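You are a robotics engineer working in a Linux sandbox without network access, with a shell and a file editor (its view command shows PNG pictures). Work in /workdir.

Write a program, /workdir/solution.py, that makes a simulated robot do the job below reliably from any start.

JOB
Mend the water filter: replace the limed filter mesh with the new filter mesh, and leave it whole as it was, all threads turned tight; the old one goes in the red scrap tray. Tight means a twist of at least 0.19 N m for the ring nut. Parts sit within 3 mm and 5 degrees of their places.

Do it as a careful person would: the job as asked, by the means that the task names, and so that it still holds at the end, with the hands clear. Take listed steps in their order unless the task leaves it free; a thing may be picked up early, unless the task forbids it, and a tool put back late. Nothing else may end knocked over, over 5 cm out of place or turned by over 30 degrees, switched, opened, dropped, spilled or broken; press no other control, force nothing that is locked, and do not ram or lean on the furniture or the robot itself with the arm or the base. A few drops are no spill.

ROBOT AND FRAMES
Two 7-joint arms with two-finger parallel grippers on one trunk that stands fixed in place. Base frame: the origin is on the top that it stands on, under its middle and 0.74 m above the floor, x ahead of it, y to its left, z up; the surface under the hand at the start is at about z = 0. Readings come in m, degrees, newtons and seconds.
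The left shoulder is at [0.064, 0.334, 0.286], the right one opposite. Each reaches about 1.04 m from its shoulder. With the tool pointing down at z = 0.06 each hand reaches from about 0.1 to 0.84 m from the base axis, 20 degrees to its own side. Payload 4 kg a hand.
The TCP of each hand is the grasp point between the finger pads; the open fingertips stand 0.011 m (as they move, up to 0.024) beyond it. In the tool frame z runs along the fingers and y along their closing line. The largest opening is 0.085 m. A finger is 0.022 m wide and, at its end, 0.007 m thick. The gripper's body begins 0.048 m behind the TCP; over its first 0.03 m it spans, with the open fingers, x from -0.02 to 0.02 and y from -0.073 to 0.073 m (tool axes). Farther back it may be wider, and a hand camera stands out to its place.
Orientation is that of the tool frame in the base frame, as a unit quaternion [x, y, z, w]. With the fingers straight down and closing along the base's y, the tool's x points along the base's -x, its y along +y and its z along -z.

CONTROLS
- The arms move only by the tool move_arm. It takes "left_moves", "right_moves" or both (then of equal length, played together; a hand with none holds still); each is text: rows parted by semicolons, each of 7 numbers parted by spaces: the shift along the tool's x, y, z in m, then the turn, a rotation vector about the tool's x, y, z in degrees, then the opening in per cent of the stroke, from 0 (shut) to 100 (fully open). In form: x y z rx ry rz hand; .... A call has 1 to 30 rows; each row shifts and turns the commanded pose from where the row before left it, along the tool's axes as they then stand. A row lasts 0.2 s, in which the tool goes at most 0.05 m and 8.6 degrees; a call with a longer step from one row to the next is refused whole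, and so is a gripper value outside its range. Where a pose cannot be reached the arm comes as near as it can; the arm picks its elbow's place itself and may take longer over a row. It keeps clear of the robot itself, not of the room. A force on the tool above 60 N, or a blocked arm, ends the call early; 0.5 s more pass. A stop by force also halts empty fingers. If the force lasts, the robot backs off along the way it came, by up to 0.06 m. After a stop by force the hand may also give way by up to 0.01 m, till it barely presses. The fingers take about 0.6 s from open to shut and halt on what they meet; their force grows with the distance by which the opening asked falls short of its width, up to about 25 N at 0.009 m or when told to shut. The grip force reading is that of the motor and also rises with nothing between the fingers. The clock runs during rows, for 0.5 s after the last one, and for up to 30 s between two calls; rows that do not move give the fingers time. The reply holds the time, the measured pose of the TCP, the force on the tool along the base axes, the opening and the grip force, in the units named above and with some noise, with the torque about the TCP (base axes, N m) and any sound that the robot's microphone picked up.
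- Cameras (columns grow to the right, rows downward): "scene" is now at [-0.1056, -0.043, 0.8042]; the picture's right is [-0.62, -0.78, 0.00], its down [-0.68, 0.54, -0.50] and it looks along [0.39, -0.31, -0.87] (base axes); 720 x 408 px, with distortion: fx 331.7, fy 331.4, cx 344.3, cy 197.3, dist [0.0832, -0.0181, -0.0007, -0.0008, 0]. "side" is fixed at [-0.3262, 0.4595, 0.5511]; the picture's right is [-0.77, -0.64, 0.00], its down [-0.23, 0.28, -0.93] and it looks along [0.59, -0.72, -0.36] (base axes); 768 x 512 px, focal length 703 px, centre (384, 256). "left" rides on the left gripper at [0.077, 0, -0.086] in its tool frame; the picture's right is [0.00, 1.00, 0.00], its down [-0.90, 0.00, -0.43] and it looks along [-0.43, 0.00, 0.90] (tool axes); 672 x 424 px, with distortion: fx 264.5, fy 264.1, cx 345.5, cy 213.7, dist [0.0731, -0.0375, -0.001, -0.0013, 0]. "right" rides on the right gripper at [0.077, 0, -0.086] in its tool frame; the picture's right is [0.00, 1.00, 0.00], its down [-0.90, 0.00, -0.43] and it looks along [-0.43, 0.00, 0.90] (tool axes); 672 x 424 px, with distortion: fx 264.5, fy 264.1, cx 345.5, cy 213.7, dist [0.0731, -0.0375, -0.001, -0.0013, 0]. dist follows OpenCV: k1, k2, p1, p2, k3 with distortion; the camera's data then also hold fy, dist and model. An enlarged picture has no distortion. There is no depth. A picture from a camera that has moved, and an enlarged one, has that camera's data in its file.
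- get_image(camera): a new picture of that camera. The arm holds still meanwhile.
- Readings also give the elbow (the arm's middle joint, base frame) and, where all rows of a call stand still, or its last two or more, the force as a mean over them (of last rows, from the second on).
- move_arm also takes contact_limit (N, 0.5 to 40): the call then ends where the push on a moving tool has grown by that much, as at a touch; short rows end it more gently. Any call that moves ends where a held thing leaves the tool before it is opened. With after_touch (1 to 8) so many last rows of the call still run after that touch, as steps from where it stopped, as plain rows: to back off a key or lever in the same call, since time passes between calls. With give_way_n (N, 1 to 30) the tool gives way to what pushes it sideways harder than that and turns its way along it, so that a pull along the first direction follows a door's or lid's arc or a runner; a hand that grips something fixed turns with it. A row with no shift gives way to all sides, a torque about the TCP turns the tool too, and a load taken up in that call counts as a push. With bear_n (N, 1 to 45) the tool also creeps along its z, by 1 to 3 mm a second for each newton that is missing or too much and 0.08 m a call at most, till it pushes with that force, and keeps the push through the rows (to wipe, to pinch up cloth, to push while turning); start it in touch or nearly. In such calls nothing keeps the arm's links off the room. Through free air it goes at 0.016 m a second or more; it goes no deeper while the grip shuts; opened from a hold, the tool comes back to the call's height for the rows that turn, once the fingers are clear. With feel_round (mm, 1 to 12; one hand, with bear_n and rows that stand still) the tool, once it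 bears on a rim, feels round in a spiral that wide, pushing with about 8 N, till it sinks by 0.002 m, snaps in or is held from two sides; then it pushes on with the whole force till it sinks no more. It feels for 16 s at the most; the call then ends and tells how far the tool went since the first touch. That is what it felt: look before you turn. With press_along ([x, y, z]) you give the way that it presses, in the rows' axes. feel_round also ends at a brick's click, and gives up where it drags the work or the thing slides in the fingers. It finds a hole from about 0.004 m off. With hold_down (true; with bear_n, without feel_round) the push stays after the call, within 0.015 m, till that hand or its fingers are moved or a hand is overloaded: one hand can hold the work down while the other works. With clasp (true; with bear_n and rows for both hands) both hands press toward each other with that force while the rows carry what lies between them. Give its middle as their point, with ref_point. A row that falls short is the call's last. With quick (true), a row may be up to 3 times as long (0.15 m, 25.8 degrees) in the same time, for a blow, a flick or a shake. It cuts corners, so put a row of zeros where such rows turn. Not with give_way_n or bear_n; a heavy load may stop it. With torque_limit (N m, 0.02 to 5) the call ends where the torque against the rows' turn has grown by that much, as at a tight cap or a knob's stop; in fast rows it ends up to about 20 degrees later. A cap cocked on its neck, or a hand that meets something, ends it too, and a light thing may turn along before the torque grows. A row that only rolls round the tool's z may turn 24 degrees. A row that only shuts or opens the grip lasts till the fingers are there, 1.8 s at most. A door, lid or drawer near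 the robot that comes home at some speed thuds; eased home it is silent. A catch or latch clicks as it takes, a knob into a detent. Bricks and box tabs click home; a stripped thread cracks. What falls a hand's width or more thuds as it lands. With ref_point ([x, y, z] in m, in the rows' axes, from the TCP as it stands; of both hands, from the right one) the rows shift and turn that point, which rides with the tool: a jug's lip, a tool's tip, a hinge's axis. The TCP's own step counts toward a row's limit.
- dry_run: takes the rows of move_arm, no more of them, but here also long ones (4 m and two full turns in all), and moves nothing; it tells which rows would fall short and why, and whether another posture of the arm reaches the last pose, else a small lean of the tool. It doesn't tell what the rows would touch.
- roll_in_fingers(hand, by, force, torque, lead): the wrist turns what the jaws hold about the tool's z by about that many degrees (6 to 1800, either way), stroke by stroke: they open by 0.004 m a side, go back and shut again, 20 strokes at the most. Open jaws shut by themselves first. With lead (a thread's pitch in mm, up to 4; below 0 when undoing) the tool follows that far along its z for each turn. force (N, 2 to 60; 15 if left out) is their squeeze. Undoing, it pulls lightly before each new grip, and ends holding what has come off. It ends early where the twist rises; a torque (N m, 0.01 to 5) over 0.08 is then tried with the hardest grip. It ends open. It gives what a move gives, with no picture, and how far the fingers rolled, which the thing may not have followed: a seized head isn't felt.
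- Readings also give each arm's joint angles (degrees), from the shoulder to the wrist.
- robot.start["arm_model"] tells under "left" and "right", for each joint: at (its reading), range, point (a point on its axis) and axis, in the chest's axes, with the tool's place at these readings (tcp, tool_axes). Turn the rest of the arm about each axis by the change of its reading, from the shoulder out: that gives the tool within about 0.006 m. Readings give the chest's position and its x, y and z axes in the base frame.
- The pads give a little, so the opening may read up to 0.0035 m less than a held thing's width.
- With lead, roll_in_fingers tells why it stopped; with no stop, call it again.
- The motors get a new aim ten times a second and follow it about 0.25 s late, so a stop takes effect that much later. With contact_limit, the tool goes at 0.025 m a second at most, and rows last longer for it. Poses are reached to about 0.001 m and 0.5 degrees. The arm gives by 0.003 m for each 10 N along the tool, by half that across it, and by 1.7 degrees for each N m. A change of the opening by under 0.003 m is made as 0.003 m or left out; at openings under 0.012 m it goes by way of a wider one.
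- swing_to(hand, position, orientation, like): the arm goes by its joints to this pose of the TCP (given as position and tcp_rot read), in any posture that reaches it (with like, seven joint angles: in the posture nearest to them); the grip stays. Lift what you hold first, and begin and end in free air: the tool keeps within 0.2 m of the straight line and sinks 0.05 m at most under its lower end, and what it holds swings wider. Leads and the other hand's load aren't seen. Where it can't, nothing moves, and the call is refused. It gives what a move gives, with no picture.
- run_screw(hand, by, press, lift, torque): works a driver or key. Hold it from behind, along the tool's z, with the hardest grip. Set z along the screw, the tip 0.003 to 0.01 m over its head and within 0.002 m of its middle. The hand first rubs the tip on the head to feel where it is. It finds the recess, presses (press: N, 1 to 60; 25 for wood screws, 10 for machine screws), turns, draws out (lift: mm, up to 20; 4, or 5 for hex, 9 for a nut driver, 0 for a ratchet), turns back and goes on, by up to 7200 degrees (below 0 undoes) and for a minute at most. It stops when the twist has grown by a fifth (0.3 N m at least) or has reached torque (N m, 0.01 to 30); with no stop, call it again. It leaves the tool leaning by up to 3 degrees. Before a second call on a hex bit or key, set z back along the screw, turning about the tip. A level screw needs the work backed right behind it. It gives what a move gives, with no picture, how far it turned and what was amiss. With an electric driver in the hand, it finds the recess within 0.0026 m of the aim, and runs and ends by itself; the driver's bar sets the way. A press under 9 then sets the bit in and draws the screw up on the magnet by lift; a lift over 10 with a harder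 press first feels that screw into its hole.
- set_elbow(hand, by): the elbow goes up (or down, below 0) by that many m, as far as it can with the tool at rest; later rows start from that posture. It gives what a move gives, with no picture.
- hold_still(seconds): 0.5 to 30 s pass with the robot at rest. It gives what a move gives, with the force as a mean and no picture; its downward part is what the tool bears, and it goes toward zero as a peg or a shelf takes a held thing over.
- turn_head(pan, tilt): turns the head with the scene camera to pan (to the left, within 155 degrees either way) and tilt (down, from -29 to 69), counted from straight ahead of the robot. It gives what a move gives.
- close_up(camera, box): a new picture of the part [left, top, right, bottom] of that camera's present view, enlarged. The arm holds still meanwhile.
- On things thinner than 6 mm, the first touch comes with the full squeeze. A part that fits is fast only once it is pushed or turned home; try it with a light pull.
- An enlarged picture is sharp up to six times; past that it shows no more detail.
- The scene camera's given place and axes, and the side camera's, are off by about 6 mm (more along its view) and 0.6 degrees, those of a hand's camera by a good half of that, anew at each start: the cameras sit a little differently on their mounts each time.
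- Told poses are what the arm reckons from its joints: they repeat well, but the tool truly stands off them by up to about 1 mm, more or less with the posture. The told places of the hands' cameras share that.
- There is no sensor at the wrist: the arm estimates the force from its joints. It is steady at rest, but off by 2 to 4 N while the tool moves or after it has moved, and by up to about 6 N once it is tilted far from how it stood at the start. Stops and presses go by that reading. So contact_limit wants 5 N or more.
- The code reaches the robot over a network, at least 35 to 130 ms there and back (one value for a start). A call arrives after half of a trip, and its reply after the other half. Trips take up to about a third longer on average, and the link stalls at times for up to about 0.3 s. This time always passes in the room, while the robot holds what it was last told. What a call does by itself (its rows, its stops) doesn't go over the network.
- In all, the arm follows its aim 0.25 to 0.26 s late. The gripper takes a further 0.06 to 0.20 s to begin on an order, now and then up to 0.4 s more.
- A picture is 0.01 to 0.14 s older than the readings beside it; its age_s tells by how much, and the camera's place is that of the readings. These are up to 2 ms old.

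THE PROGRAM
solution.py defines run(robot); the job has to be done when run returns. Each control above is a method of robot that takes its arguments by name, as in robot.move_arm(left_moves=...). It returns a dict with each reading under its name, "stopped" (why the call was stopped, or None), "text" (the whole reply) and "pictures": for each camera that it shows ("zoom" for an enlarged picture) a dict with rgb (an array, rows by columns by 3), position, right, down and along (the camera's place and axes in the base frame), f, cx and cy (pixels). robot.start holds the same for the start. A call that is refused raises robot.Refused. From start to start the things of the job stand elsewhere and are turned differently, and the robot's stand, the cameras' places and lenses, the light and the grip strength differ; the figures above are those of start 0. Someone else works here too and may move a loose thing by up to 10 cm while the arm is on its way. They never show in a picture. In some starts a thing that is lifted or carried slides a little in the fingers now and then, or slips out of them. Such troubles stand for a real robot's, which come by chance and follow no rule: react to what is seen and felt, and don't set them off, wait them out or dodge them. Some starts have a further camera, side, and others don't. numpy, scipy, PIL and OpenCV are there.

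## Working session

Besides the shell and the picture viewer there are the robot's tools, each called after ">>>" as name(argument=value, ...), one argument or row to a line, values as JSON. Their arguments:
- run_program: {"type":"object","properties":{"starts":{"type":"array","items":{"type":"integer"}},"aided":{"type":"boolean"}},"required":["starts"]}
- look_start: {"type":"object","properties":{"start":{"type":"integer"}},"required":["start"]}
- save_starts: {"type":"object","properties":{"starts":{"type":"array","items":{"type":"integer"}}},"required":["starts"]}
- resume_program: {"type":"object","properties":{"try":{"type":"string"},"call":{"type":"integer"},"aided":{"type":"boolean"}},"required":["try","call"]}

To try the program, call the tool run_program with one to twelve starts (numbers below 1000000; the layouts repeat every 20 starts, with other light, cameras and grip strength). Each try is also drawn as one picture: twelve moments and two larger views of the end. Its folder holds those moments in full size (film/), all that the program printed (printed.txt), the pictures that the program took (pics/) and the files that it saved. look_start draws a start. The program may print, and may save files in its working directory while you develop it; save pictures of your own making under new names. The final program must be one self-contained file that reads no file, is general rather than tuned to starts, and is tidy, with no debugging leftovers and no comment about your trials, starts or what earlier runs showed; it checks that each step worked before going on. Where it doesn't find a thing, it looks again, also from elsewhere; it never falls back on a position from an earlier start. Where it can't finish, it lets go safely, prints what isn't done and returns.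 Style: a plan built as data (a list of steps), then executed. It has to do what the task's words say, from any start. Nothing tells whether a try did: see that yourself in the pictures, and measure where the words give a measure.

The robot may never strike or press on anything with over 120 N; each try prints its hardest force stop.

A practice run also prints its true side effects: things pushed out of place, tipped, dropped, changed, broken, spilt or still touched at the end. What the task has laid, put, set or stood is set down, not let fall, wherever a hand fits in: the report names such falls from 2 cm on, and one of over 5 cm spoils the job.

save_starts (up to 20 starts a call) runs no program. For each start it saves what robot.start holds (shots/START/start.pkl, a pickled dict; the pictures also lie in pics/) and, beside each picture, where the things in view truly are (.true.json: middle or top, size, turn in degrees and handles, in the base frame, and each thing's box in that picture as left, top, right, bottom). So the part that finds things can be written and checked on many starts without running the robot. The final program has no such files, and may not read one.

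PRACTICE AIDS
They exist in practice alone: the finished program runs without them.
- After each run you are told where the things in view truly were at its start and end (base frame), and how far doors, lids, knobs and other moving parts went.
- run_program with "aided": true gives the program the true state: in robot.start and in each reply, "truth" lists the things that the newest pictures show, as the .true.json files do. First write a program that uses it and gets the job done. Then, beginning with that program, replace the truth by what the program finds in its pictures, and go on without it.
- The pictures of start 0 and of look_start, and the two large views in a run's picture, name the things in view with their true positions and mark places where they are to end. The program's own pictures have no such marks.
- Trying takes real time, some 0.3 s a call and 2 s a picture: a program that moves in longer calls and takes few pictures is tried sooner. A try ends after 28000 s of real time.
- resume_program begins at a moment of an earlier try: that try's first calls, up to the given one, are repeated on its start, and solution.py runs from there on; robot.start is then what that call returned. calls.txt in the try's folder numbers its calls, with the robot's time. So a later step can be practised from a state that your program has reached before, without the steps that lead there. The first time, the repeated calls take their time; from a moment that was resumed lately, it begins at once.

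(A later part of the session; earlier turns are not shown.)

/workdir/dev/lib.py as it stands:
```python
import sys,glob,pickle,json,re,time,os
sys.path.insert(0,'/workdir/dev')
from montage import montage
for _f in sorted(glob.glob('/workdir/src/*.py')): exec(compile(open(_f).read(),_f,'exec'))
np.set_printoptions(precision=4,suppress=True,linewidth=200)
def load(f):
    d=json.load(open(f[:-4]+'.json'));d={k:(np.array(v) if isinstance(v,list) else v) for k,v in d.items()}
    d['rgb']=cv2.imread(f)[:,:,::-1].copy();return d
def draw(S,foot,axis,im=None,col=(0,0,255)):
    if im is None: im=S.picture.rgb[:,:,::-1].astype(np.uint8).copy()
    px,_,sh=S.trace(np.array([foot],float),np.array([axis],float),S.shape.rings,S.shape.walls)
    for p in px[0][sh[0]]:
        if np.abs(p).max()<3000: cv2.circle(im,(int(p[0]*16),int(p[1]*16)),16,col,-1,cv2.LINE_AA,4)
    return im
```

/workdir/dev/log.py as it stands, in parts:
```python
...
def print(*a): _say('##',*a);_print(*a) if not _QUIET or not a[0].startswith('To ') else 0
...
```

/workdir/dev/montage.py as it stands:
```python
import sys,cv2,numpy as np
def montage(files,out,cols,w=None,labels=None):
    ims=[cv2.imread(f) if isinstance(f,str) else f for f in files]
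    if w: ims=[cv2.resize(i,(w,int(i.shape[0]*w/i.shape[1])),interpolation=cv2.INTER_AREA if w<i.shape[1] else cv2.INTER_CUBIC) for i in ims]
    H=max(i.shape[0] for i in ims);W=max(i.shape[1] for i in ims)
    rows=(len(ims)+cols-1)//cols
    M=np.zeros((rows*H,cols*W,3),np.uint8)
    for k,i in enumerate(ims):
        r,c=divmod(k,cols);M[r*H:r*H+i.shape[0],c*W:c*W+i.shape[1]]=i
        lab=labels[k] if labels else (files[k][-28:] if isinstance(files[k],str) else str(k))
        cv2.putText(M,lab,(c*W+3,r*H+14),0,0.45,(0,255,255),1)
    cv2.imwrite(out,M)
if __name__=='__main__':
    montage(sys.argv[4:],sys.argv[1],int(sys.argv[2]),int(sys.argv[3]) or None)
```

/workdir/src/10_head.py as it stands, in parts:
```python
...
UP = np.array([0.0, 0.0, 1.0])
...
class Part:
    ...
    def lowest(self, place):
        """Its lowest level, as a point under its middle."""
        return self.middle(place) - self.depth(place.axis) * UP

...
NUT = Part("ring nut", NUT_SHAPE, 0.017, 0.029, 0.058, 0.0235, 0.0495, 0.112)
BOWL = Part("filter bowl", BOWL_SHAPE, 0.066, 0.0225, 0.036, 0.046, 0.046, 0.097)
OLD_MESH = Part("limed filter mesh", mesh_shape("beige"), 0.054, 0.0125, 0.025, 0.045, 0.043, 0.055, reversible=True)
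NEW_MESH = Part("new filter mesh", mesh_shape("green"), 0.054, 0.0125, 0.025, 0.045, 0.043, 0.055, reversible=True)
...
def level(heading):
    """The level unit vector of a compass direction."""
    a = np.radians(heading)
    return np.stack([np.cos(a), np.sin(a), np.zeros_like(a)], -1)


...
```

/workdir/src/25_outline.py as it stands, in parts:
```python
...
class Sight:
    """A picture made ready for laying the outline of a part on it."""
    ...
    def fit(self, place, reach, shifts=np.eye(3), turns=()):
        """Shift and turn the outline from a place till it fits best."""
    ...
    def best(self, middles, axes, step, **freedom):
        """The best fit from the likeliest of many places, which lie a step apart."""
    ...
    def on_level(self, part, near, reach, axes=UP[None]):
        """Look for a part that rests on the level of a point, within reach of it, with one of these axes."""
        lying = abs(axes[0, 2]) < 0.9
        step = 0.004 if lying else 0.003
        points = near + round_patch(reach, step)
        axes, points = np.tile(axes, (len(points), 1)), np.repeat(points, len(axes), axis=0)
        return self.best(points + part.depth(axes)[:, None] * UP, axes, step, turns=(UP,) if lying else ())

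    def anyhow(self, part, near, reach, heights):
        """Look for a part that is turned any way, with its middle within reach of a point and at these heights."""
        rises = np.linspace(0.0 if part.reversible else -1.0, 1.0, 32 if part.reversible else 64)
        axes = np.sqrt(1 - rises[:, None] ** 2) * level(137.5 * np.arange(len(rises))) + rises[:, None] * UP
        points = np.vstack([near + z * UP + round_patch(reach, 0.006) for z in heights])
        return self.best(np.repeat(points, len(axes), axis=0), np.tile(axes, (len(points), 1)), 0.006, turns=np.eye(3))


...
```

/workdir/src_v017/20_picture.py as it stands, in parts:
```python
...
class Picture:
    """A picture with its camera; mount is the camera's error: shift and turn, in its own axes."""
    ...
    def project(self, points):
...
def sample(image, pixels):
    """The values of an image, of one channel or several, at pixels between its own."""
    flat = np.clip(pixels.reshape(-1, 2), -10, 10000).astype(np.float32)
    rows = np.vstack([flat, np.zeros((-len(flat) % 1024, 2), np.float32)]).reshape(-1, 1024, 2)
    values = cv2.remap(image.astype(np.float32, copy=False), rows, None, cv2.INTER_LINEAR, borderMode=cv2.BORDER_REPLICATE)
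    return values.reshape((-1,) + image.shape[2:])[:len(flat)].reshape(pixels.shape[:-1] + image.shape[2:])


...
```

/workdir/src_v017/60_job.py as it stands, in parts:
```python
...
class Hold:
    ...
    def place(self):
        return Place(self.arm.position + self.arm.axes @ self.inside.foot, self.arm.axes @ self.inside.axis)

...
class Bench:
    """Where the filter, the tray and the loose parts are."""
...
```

View /workdir/view/a.png

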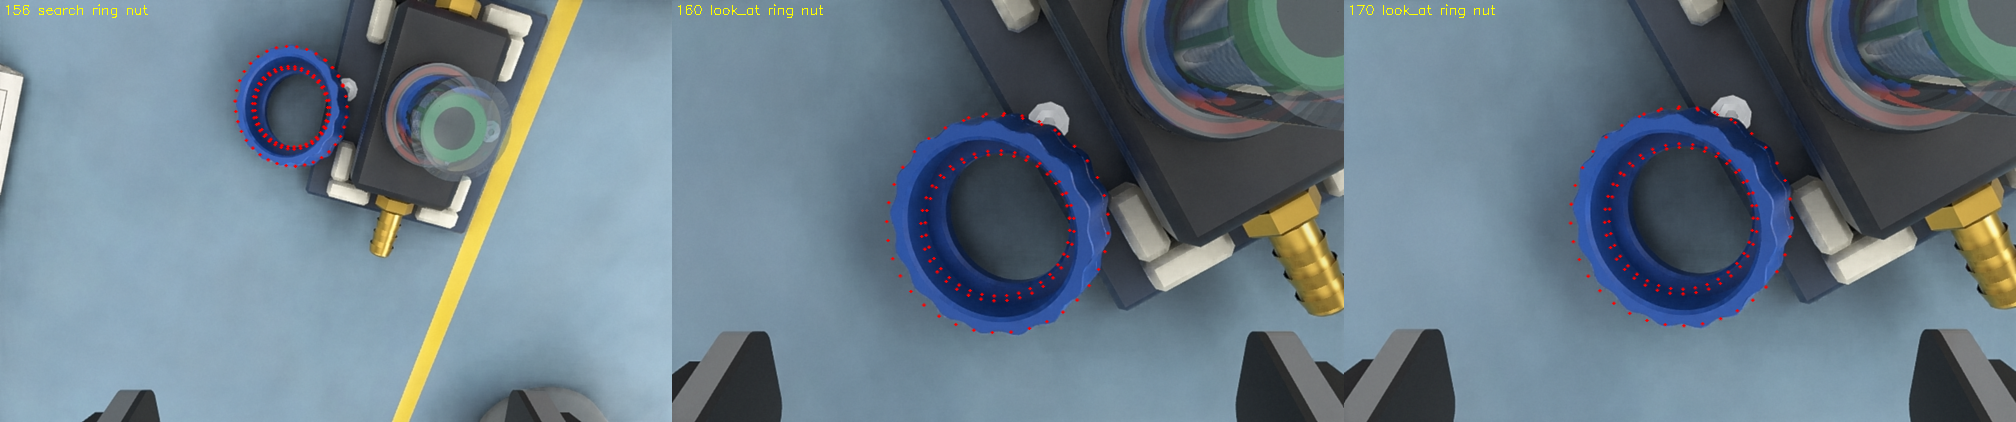

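```bash
cd /workdir && grep -v ' dry ' runs/018_start10/log.txt | sed -n '/fit the new/,$p' | cut -c1-200; python3 - <<'E'
import pickle,numpy as np
s=pickle.load(open('/workdir/shots/10/start.pkl','rb'))
for side in('left','right'):
    m=s['arm_model'][side];print(side,m['range'],m['at'])
    print(np.round(m['axis'],2))
E
grep -n "^11[0-4]\|^15[3-9]\|^16[0-9]\|^170" runs/018_start10/calls.txt | cut -c1-170; grep -v ' dry ' runs/018_start21/log.txt | sed -n '/ref  filter bowl/,/SEARCH/p' | cut -c1-200 | head -20
```

```text
  94   234 == fit the new mesh
 102   254 look l new filter mesh [884. 178.   0.] shift [-17.9   7.5   0. ] err [2.8 0.7 0. ] tilt 0/0 [0.98, 0.25] cpu 3
 102   254 ## To fit the new mesh: the new filter mesh is not quite where it was thought to be; going on from there.
 106   260 look l new filter mesh [884. 178.   0.] shift [ 0.6  0.7 -0. ] err [3.4 1.4 0. ] tilt 0/0 [0.97, 0.2] cpu 3
 112   272 ref  new filter mesh [-0.7 -1.2  1.1] l tilt 25 lean 25 w 24.8 err [2.5 0.5 0. ] tilt 0/0 [0.8, 0.8]
 162   291 hand new filter mesh [-18.9   0.   40.6] slid [-0.3  0.  -0.3] lean 25.4 err [-0.2 -2.9  1.4] tilt 0/0 [0.77, 0.77]
 165   299 touch z 0.0463
 169   302 look l new filter mesh [414. -89.   0.] shift [ 1.4 -0.3 -1.6] err [ 1.3 -3.2  0. ] tilt 0/0 [0.95, 0.18] cpu 3
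 269   330 ## Stopped: no hand can get to the new filter mesh. Not done: fit the new mesh; fit the bowl; put the ring nut on; tighten the ring nut; draw the hands clear.
 269   330 cpu 41.4868336
left [[-175.0, 175.0], [-126.0, 126.0], [-175.0, 175.0], [2.0, 145.0], [-175.0, 175.0], [-117.0, 117.0], [-175.0, 175.0]] [115.43, -34.52, 65.32, 99.93, 31.1, 95.04, 128.44]
[[ 0.    0.   -1.  ]
 [ 0.9  -0.43  0.  ]
 [ 0.24  0.51  0.82]
 [ 0.7   0.5  -0.51]
 [ 0.62 -0.78  0.09]
 [ 0.78  0.62 -0.  ]
 [ 0.   -0.   -1.  ]]
right [[-175.0, 175.0], [-126.0, 126.0], [-175.0, 175.0], [2.0, 145.0], [-175.0, 175.0], [-117.0, 117.0], [-175.0, 175.0]] [22.27, 11.66, -19.35, 88.9, 3.92, 80.06, 138.07]
[[ 0.    0.    1.  ]
 [-0.38  0.93  0.  ]
 [-0.19 -0.08 -0.98]
 [-0.66  0.75  0.07]
 [-0.73 -0.66  0.17]
 [-0.67  0.74 -0.  ]
 [-0.   -0.    1.  ]]
110:110 271.8 s move_arm
111:111 271.8 s close_up
112:112 275.9 s move_arm
113:113 277.1 s set_elbow
114:114 277.1 s dry_run
153:153 284.0 s set_elbow
154:154 284.0 s dry_run
155:155 284.1 s dry_run
156:156 284.2 s dry_run
157:157 284.2 s dry_run
158:158 284.3 s dry_run
159:159 290.5 s move_arm
160:160 291.3 s set_elbow
161:161 291.4 s close_up
162:162 293.9 s move_arm
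163:163 295.1 s move_arm
164:164 296.0 s move_arm
165:165 298.6 s move_arm
166:166 299.9 s move_arm
167:167 301.7 s move_arm
168:168 301.8 s close_up
169:169 306.7 s set_elbow
170:170 306.8 s dry_run
  58   185 ref  filter bowl [-0.1 -0.1  0.5] l tilt 0 lean 0 w 36.1 err [0.3 0.6 0. ] tilt 0/0 [0.58, 0.58]
  62   192 hand filter bowl [-0.8  0.  45.6] slid [-0.2  0.   0.2] lean 0.3 err [ 0.4  0.2 -0.3] tilt 0/0 [0.59, 0.59]
  65   199 touch z 0.0454
  69   203 look l filter bowl [ 400. -170.    0.] shift [0.3 0.  0.2] err [0.4 1.2 0. ] tilt 0/0 [0.7, 0.49, 0.29] cpu 2
  69   203 == put the limed mesh in the scrap tray
  73   209   seal [-0.   0.1] [0.71]
  73   209 look l limed filter mesh [ 215. -100.   43.] shift [-0.1  0.1  0. ] err [ 0.4  0.4 -0. ] tilt 0/0 [0.78] cpu 0
  76   216 ref  limed filter mesh [-0.6 -0.1  1.2] l tilt 0 lean 0 w 24.9 err [ 0.6  0.5 -0. ] tilt 0/0 [0.76, 0.76]
  80   222 tray True [ 228.4 -284.1] [130.7 162.8] [0.23, -0.29, 0.018]
  81   222 hand limed filter mesh [-0.1  0.  44.6] slid [ 0.2  0.  -0.3] lean 0.2 err [ 0.9 -0.3  0.2] tilt 0/0 [0.73, 0.73]
  84   232 touch z 0.0491
  88   235 look l limed filter mesh [ 230. -280.    4.] shift [-0.3  0.7 -0.5] err [0.4 0.8 0. ] tilt 0/0 [0.81, 0.37] cpu 3
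  89   235 tray True [ 228.1 -283. ] [133.  164.9] [0.23, -0.29, 0.018]
  89   235 == fit the new mesh
  94   246 look l new filter mesh [244. 177.   0.] shift [ -6.1 -14.9   0. ] err [0.9 0.5 0. ] tilt 0/0 [0.85, 0.34] cpu 3
  94   246 ## To fit the new mesh: the new filter mesh is not quite where it was thought to be; going on from there.
 101   264 look l new filter mesh [244. 177.   0.] shift [ 0.  -0.2  0. ] err [0.9 0.3 0. ] tilt 0/0 [0.84, 0.34] cpu 3
 107   276 ref  new filter mesh [-0.4 -0.2  0.8] l tilt 15 lean 15 w 24.9 err [ 0.7  0.5 -0. ] tilt 0/0 [0.83, 0.84]
 117   292 hand new filter mesh [-11.2   0.   42.4] slid [0.1 0.  0.1] lean 14.6 err [0.8 0.5 0.1] tilt 0/1 [0.8, 0.8]
 117   292   seal [ 0.2 -0.2] [0.49]
```

```bash
cd /workdir && cat > dev/t11.py <<'E'
exec(open('dev/lib.py').read())
ims=[];labs=[]
for run in sys.argv[1:]:
    L=pickle.load(open(run+'/log.pkl','rb'))
    es=[e for e in L if e['cam'] in('left','right')][:5]
    for e,z in((es[0],0.008),(es[0],0.04),(es[1],0.03)):
        P=Picture(e['pic'],L[-1]['mount'][e['cam']])
        f=L[-1]['bench'][0]
        g=np.arange(-.11,.11,.0005)
        pts=np.dstack([f[0]-g[:,None]+0*g,f[1]-g[None]+0*g[:,None],z+0*g[:,None]*g])
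        im=sample(P.rgb,P.project(pts))[:,:,::-1].astype(np.uint8).copy()
        for k in range(20,440,40): im[k,::4]=255;im[::4,k]=255
        ims.append(im);labs.append('%s z %.3f'%(run[-7:],z))
montage(ims,'view/a.png',3,labels=labs)
E
python3 dev/t11.py runs/018_start4 runs/018_start10; python3 - <<'E'
import json,glob
for s in range(20):
    t=json.load(open(glob.glob('/workdir/shots/%d/pics/*scene.true.json'%s)[0]))
    t=t if isinstance(t,list) else t.get('things',t)
    print(s,[(x['name'],x.get('size'),x.get('turn')) for x in t if x['name'] in('filter head',)],end='; ')
print();print([x for x in t if 'head' in x['name'] or 'nest' in x['name']])
E
```

```text
0 [('filter head', [0.16, 0.056, 0.047], None)]; 1 [('filter head', [0.16, 0.056, 0.047], None)]; 2 [('filter head', [0.16, 0.056, 0.047], None)]; 3 [('filter head', [0.16, 0.056, 0.047], None)]; 4 [('filter head', [0.16, 0.056, 0.047], None)]; 5 [('filter head', [0.16, 0.056, 0.047], None)]; 6 [('filter head', [0.16, 0.056, 0.047], None)]; 7 [('filter head', [0.16, 0.056, 0.047], None)]; 8 []; 9 [('filter head', [0.16, 0.056, 0.047], None)]; 10 [('filter head', [0.16, 0.056, 0.047], None)]; 11 [('filter head', [0.16, 0.056, 0.047], None)]; 12 []; 13 [('filter head', [0.16, 0.056, 0.047], None)]; 14 [('filter head', [0.16, 0.056, 0.047], None)]; 15 [('filter head', [0.16, 0.056, 0.047], None)]; 16 [('filter head', [0.16, 0.056, 0.047], None)]; 17 [('filter head', [0.16, 0.056, 0.047], None)]; 18 [('filter head', [0.16, 0.056, 0.047], None)]; 19 [('filter head', [0.16, 0.056, 0.047], None)]; 
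[{'name': 'filter head', 'centre': [0.215, -0.15, 0.032], 'size': [0.16, 0.056, 0.047], 'yaw': -90.0, 'tilt': 0, 'foot_top_z': [0.008, 0.055], 'box': [347, 212, 400, 234]}]
```

View /workdir/view/a.png

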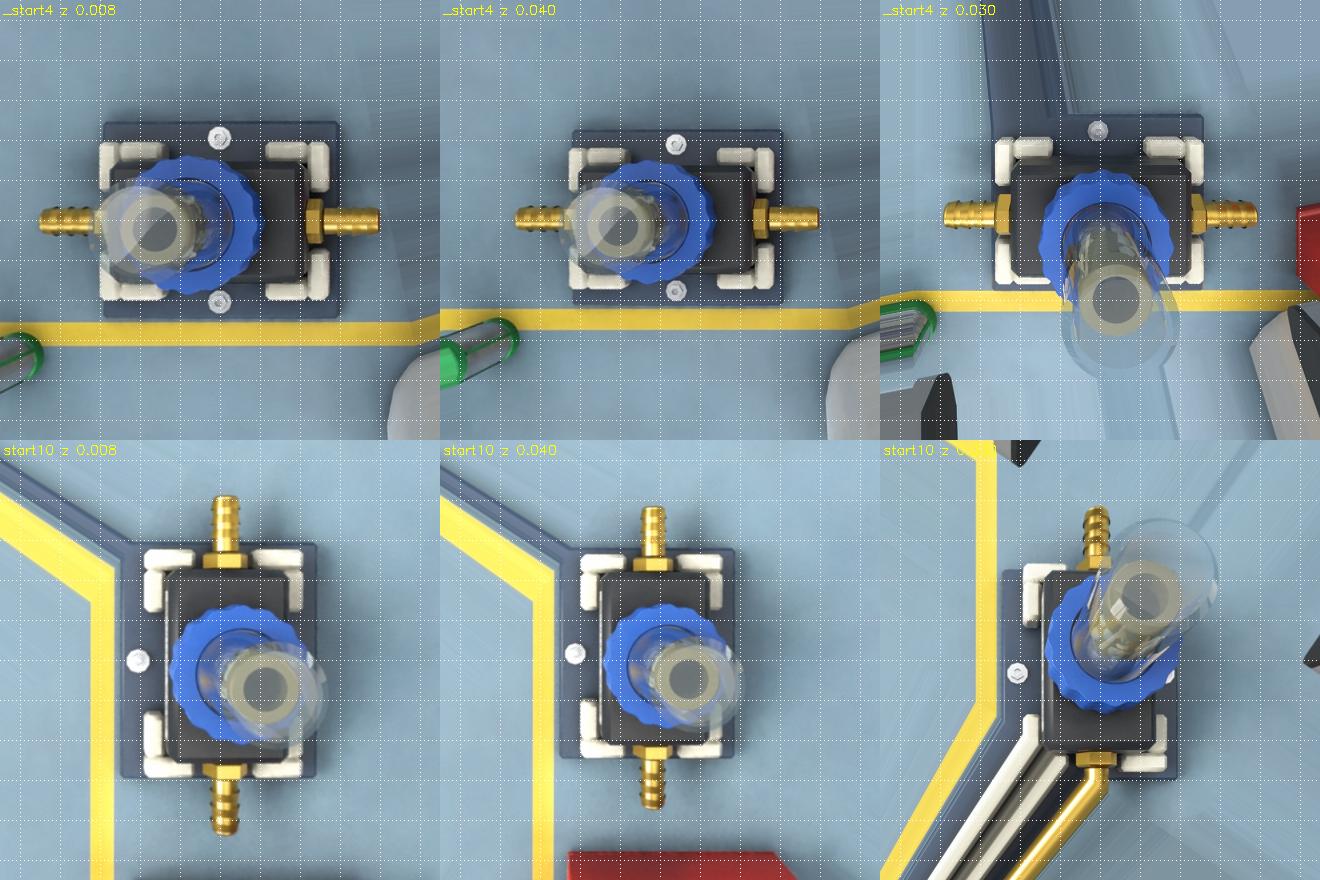

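```bash
cd /workdir && cat > dev/t12.py <<'E'
exec(open('dev/lib.py').read())
PARTS={p.name:p for p in(NUT,BOWL,OLD_MESH,NEW_MESH)}
def mk(e):
    b=Bench(e['bench'][0],np.c_[e['bench'][1][:,0],np.zeros(len(e['bench'][1]))],np.zeros(2));return b
for run,ns in(('runs/018_start4',(156,160,170,142,220)),('runs/018_start37',None),('runs/018_start21',None)):
    for e in pickle.load(open(run+'/log.pkl','rb')):
        if ns and e['n'] not in ns: continue
        if not e['tag'].startswith(('look_at','search')) or e['cam']=='scene': continue
        p=PARTS[[p for p in PARTS if p in e['tag']][0]];t={t['name']:t for t in e['truth']}.get(p.name)
        if not t or t['centre'][2]>.045: continue
        S=Sight(Picture(e['pic'],e['mount'][e['cam']]),p.shape);c=np.array(t['centre'])
        out=[]
        t0=time.process_time()
        for axes in p.rests:
            f=S.on_level(p,c*(1,1,0),.02,axes)
            if f.place is None: continue
            g=S.fit(f.place,.004,turns=np.eye(3))
            out.append('%3.0f %.2f/%.2f -> %3.0f %.2f/%.2f dz%3.0f'%(np.degrees(np.arccos(f.place.axis[2])),f.match,f.weight,np.degrees(np.arccos(g.place.axis[2])),g.match,g.weight,p.lowest(g.place)[2]*1e3))
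        t1=time.process_time()
        g=S.anyhow(p,c*(1,1,0),.012,np.arange(.01,.05,.012))
        print(run[-2:],e['n'],p.name[-4:],'true',t['tilt'],'|',' | '.join(out),'|| any %3.0f %.2f/%.2f dz%3.0f'%(np.degrees(np.arccos(g.place.axis[2])),g.match,g.weight,p.lowest(g.place)[2]*1e3),'cpu %.1f %.1f'%(t1-t0,time.process_time()-t1))
E
python3 dev/t12.py
```

```text
t4 142  nut true 0 |   0 0.79/0.29 ->   2 0.80/0.30 dz -2 | 180 0.33/0.11 -> 177 0.36/0.13 dz-26 |  90 0.23/0.04 ->  93 0.21/0.03 dz-39 || any   2 0.80/0.30 dz -2 cpu 4.1 1.4
t4 156  nut true 157 |   0 0.74/0.27 ->  33 0.74/0.29 dz-15 | 180 0.65/0.30 -> 158 0.83/0.43 dz -2 |  90 0.50/0.17 ->  90 0.52/0.18 dz-12 || any 158 0.83/0.43 dz -2 cpu 3.7 1.3
t4 160  nut true 157 |   0 0.57/0.19 ->  10 0.62/0.22 dz-12 | 180 0.51/0.22 -> 157 0.75/0.37 dz -0 |  90 0.36/0.10 ->  93 0.40/0.12 dz-18 || any 157 0.75/0.38 dz -0 cpu 4.0 1.4
t4 170  nut true 157 |   0 0.60/0.20 ->  30 0.61/0.22 dz-21 | 180 0.51/0.22 -> 157 0.74/0.37 dz -0 |  90 0.48/0.16 ->  90 0.48/0.16 dz-14 || any 157 0.74/0.37 dz -0 cpu 3.9 1.3
37 51  nut true 0 |   0 0.72/0.28 ->   3 0.75/0.29 dz -3 | 180 0.36/0.13 -> 163 0.35/0.13 dz-20 |  90 0.23/0.04 ->   2 0.74/0.28 dz -2 || any   3 0.75/0.29 dz -3 cpu 3.7 1.2
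37 69 bowl true 95 |   0 0.20/0.05 ->  14 0.32/0.17 dz-20 | 180 0.19/0.04 -> 165 0.32/0.17 dz-10 |  94 0.33/0.18 ->  90 0.40/0.25 dz -4 || any  76 0.38/0.23 dz 15 cpu 2.3 0.8
37 72 bowl true 95 |   0 0.11/-0.04 ->  10 0.24/0.09 dz -1 | 180 0.09/-0.06 -> 170 0.24/0.09 dz  3 |  94 0.29/0.14 -> 100 0.37/0.22 dz  4 || any 100 0.36/0.21 dz  3 cpu 2.2 0.8
37 98 mesh true 0 |   0 0.79/0.40 ->   0 0.80/0.40 dz  2 |  90 0.33/0.12 ->  91 0.33/0.12 dz  4 || any   0 0.80/0.40 dz  2 cpu 2.8 1.3
37 103 mesh true 0 |   0 0.85/0.43 ->   0 0.86/0.44 dz -3 |  90 0.31/0.11 ->  89 0.33/0.11 dz-16 || any   0 0.86/0.44 dz -3 cpu 2.7 1.2
37 125 bowl true 95 |   0 0.13/-0.02 ->  24 0.24/0.09 dz-15 | 180 0.13/-0.02 -> 148 0.19/0.04 dz-11 |  94 0.50/0.35 ->  95 0.55/0.40 dz -1 || any  92 0.31/0.16 dz -1 cpu 2.2 0.7
37 142 bowl true 95 |   0 0.12/-0.03 ->  38 0.18/0.03 dz-27 | 180 0.13/-0.02 -> 160 0.25/0.10 dz-14 |  94 0.46/0.31 ->  95 0.52/0.37 dz -2 || any  82 0.26/0.11 dz -0 cpu 2.1 0.7
37 146 bowl true 95 |   0 0.19/0.04 ->  21 0.32/0.17 dz-24 | 180 0.18/0.03 -> 159 0.08/-0.07 dz -9 |  94 0.47/0.32 ->  95 0.51/0.36 dz -1 || any  74 0.42/0.27 dz -3 cpu 2.0 0.7
37 164 bowl true 0 |   0 0.63/0.48 ->   0 0.63/0.48 dz -1 | 180 0.43/0.28 -> 172 0.37/0.22 dz-12 |  94 0.26/0.11 -> 115 0.27/0.12 dz-15 || any   0 0.63/0.48 dz -1 cpu 2.3 0.7
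37 169 bowl true 0 |   0 0.64/0.49 ->   0 0.64/0.49 dz -1 | 180 0.46/0.31 -> 175 0.42/0.27 dz -6 |  94 0.22/0.07 -> 113 0.28/0.13 dz-15 || any   0 0.64/0.49 dz -1 cpu 2.2 0.7
37 189  nut true 0 |   0 0.72/0.28 ->   2 0.73/0.28 dz -2 | 180 0.35/0.13 -> 154 0.36/0.13 dz-23 |  90 0.23/0.05 -> 125 0.48/0.21 dz-15 || any   2 0.73/0.28 dz -2 cpu 4.0 1.3
21 47  nut true 0 |   0 0.77/0.30 ->   1 0.78/0.31 dz -1 | 180 0.38/0.15 -> 145 0.42/0.17 dz-27 |  90 0.32/0.09 ->  71 0.46/0.15 dz-33 || any   1 0.78/0.30 dz -1 cpu 4.1 1.5
21 68 bowl true 0 |   0 0.70/0.55 ->   0 0.70/0.55 dz -1 | 180 0.49/0.34 -> 177 0.45/0.30 dz-14 |  94 0.29/0.14 -> 116 0.33/0.18 dz-12 || any   0 0.70/0.55 dz -1 cpu 2.5 0.8
21 87 mesh true 0 |   0 0.81/0.41 ->   0 0.81/0.41 dz  3 |  90 0.37/0.14 ->  88 0.33/0.12 dz -5 || any   0 0.81/0.41 dz  3 cpu 3.0 1.4
21 93 mesh true 0 |   0 0.85/0.44 ->   1 0.88/0.45 dz -3 |  90 0.36/0.13 ->  90 0.36/0.14 dz-40 || any   1 0.88/0.45 dz -3 cpu 2.9 1.4
21 100 mesh true 0 |   0 0.84/0.41 ->   2 0.88/0.44 dz -2 |  90 0.39/0.16 ->  90 0.44/0.19 dz-110 || any   2 0.88/0.44 dz -2 cpu 2.9 1.3
21 127 bowl true 0 |   0 0.52/0.37 ->   0 0.52/0.37 dz -1 | 180 0.37/0.22 -> 176 0.41/0.26 dz-10 |  94 0.27/0.12 ->  93 0.30/0.15 dz -1 || any  25 0.48/0.33 dz-29 cpu 2.2 0.7
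21 131 bowl true 0 |   0 0.59/0.44 ->   0 0.59/0.44 dz-14 | 180 0.48/0.33 -> 174 0.54/0.39 dz-21 |  94 0.33/0.18 -> 114 0.47/0.32 dz-23 || any   0 0.59/0.44 dz-14 cpu 2.0 0.7
21 136 bowl true 0 |   0 0.73/0.58 ->   0 0.73/0.58 dz -1 | 180 0.51/0.36 -> 177 0.45/0.30 dz -4 |  94 0.26/0.11 -> 114 0.32/0.17 dz-12 || any   0 0.73/0.58 dz -1 cpu 2.5 0.9
21 157  nut true 0 |   0 0.76/0.29 ->   1 0.76/0.30 dz -1 | 180 0.37/0.14 -> 147 0.42/0.17 dz-27 |  90 0.30/0.07 ->  71 0.43/0.14 dz-33 || any   1 0.76/0.30 dz -1 cpu 4.3 1.4
```

```bash
cd /workdir && cat > dev/t13.py <<'E'
exec(open('dev/lib.py').read())
PARTS={p.name:p for p in(NUT,BOWL,OLD_MESH,NEW_MESH)}
ims=[];labs=[]
ns=[int(x) for x in sys.argv[2:]]
for e in pickle.load(open(sys.argv[1]+'/log.pkl','rb')):
    if e['n'] not in ns: continue
    p=PARTS[[p for p in PARTS if p in e['tag']][0]];t={t['name']:t for t in e['truth']}.get(p.name)
    S=Sight(Picture(e['pic'],e['mount'].get(e['cam'],np.zeros(6))),p.shape)
    im=S.picture.rgb[:,:,::-1].astype(np.uint8).copy();lab=''
    if t:
        c=np.array(t['centre']);a=np.radians(t['tilt'])
        axes=np.sin(a)*level(np.arange(0,360,10.))+np.cos(a)*UP
        f=S.best(np.tile(c,(36,1)),axes,.003,turns=np.eye(3))
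        if f.place is not None: im=draw(S,f.place.foot,f.place.axis);lab='%.2f'%f.match
    ims.append(im);labs.append('%d %s %s'%(e['n'],e['tag'],lab))
montage(ims,'view/a.png',3,labels=labs)
E
python3 dev/t13.py runs/018_start37 69 72 125 135 142 157; grep -v ' dry ' runs/018_start37/log.txt | sed -n '/^  6[0-9] /,/^ 170/p' | cut -c1-190
```

```text
  62   184 ref  filter bowl [0.1 0.1 0.8] l tilt -0 lean -0 w 35.9 err [-0.3  0.5 -0. ] tilt 0/0 [0.55, 0.55]
  64   191 stop move_arm stopped in row 14 (left hand): the held thing left the tool; the commanded pose is now the measured one
  64   191 ['heard: thud'] 
  78   222 SEARCH filter bowl [364. 122.  20.] err [-0.4 -8.4  0.2] tilt 94/95 [0.22, 0.23, 0.33, 0.09, 0.24, 0.25, 0.38, 0.0, 0.33, 0.33, 0.57] cpu 23
  78   222 ## To lift off the bowl and put it aside: the filter bowl slipped out of the fingers; going on from there.
  78   222 == put the limed mesh in the scrap tray
  82   237   seal [-0.2 -0. ] [0.66]
  82   237 look l limed filter mesh [214. -50.  43.] shift [-0.5  0.1  0. ] err [ 0.1  0.2 -0. ] tilt 0/0 [0.78] cpu 0
  87   245 ref  limed filter mesh [-0.9  0.3  1.6] l tilt -0 lean 0 w 25.0 err [-0.   0.1  0. ] tilt 0/0 [0.73, 0.73]
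  91   252 tray True [ 227.5 -233.4] [162.5 129.9] [0.23, -0.24, 0.018]
  92   252 hand limed filter mesh [ 0.1  0.  45.4] slid [-0.   0.   0.2] lean -0.0 err [-0.5  0.  -0.8] tilt 0/0 [0.73, 0.73]
  95   260 touch z 0.0491
  99   264 look l limed filter mesh [ 230. -243.    4.] shift [-0.3 -0.1  0.3] err [-0.4  0.3  0. ] tilt 0/0 [0.79, 0.34] cpu 3
 100   264 tray True [ 226.7 -232.5] [164.  132.9] [0.23, -0.24, 0.018]
 100   264 == fit the new mesh
 104   274 look l new filter mesh [307. 248.   0.] shift [-4.1  6.6  0. ] err [-0.8  0.1  0. ] tilt 0/0 [0.85, 0.3] cpu 3
 110   285 ref  new filter mesh [-1.7  0.1  2.1] l tilt 0 lean 0 w 25.0 err [-0.6  0.1 -0. ] tilt 0/0 [0.78, 0.78]
 114   293 hand new filter mesh [ 1.3  0.  44.2] slid [ 0.9  0.  -0.6] lean 0.0 err [-0.  -0.7  0.2] tilt 0/0 [0.76, 0.76]
 114   293   seal [ 0.  -0.2] [0.59]
 117   300 touch z 0.0874
 121   303   seal [0.  0.2] [0.57]
 121   303 look l new filter mesh [214. -50.  43.] shift [-0.4  0.8 -0.2] err [ 0.2  0.7 -0. ] tilt 0/0 [0.84] cpu 0
 121   303 == fit the bowl
 126   310 look l filter bowl [332. 121.  22.] shift [0.  9.1 0. ] err [-0.3  0.4  0.2] tilt 94/95 [0.15, 0.13, 0.5] cpu 2
 132   321 ref  filter bowl [-0.3 -0.2  1.6] l tilt -0 lean 94 w 35.5 err [-0.2  0.2  0.2] tilt 94/95 [0.48, 0.48]
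 136   328 hand filter bowl [-31.2   0.    1.9] slid [-0.  0. -1.] lean 94.8 err [-0.2  0.7 -0.2] tilt 95/95 [0.33, 0.33]
 139   334 touch z 0.0255
 143   337 look l filter bowl [271. 149.  22.] shift [ 4.8  4.2 -0.7] err [ 0.  -0.5  0.2] tilt 94/95 [0.14, 0.15, 0.46] cpu 2
 147   343 look l filter bowl [270. 149.  22.] shift [-0.5  0.6  0. ] err [-0.4  0.2  0.2] tilt 94/95 [0.19, 0.18, 0.47] cpu 2
 153   354 ref  filter bowl [ 0.  -0.1  0.7] l tilt -40 lean 54 w 35.5 err [-0.6  1.   0.2] tilt 94/95 [0.48, 0.48]
 158   366 hand filter bowl [-39.6   0.   31.3] slid [-6.8  0.  -1. ] lean 59.2 err [-2.3  1.2 -2.6] tilt 5/5 [0.61, 0.61]
 161   373 touch z 0.0489
 165   376 look l filter bowl [369. 111.   0.] shift [-0.   1.5  1.2] err [-0.   0.3  0. ] tilt 0/0 [0.63, 0.43, 0.26] cpu 2
 170   386 look l filter bowl [369. 111.   0.] shift [ 0.  -0.4  0. ] err [-0.  -0.2  0. ] tilt 0/0 [0.64, 0.46, 0.22] cpu 2
```

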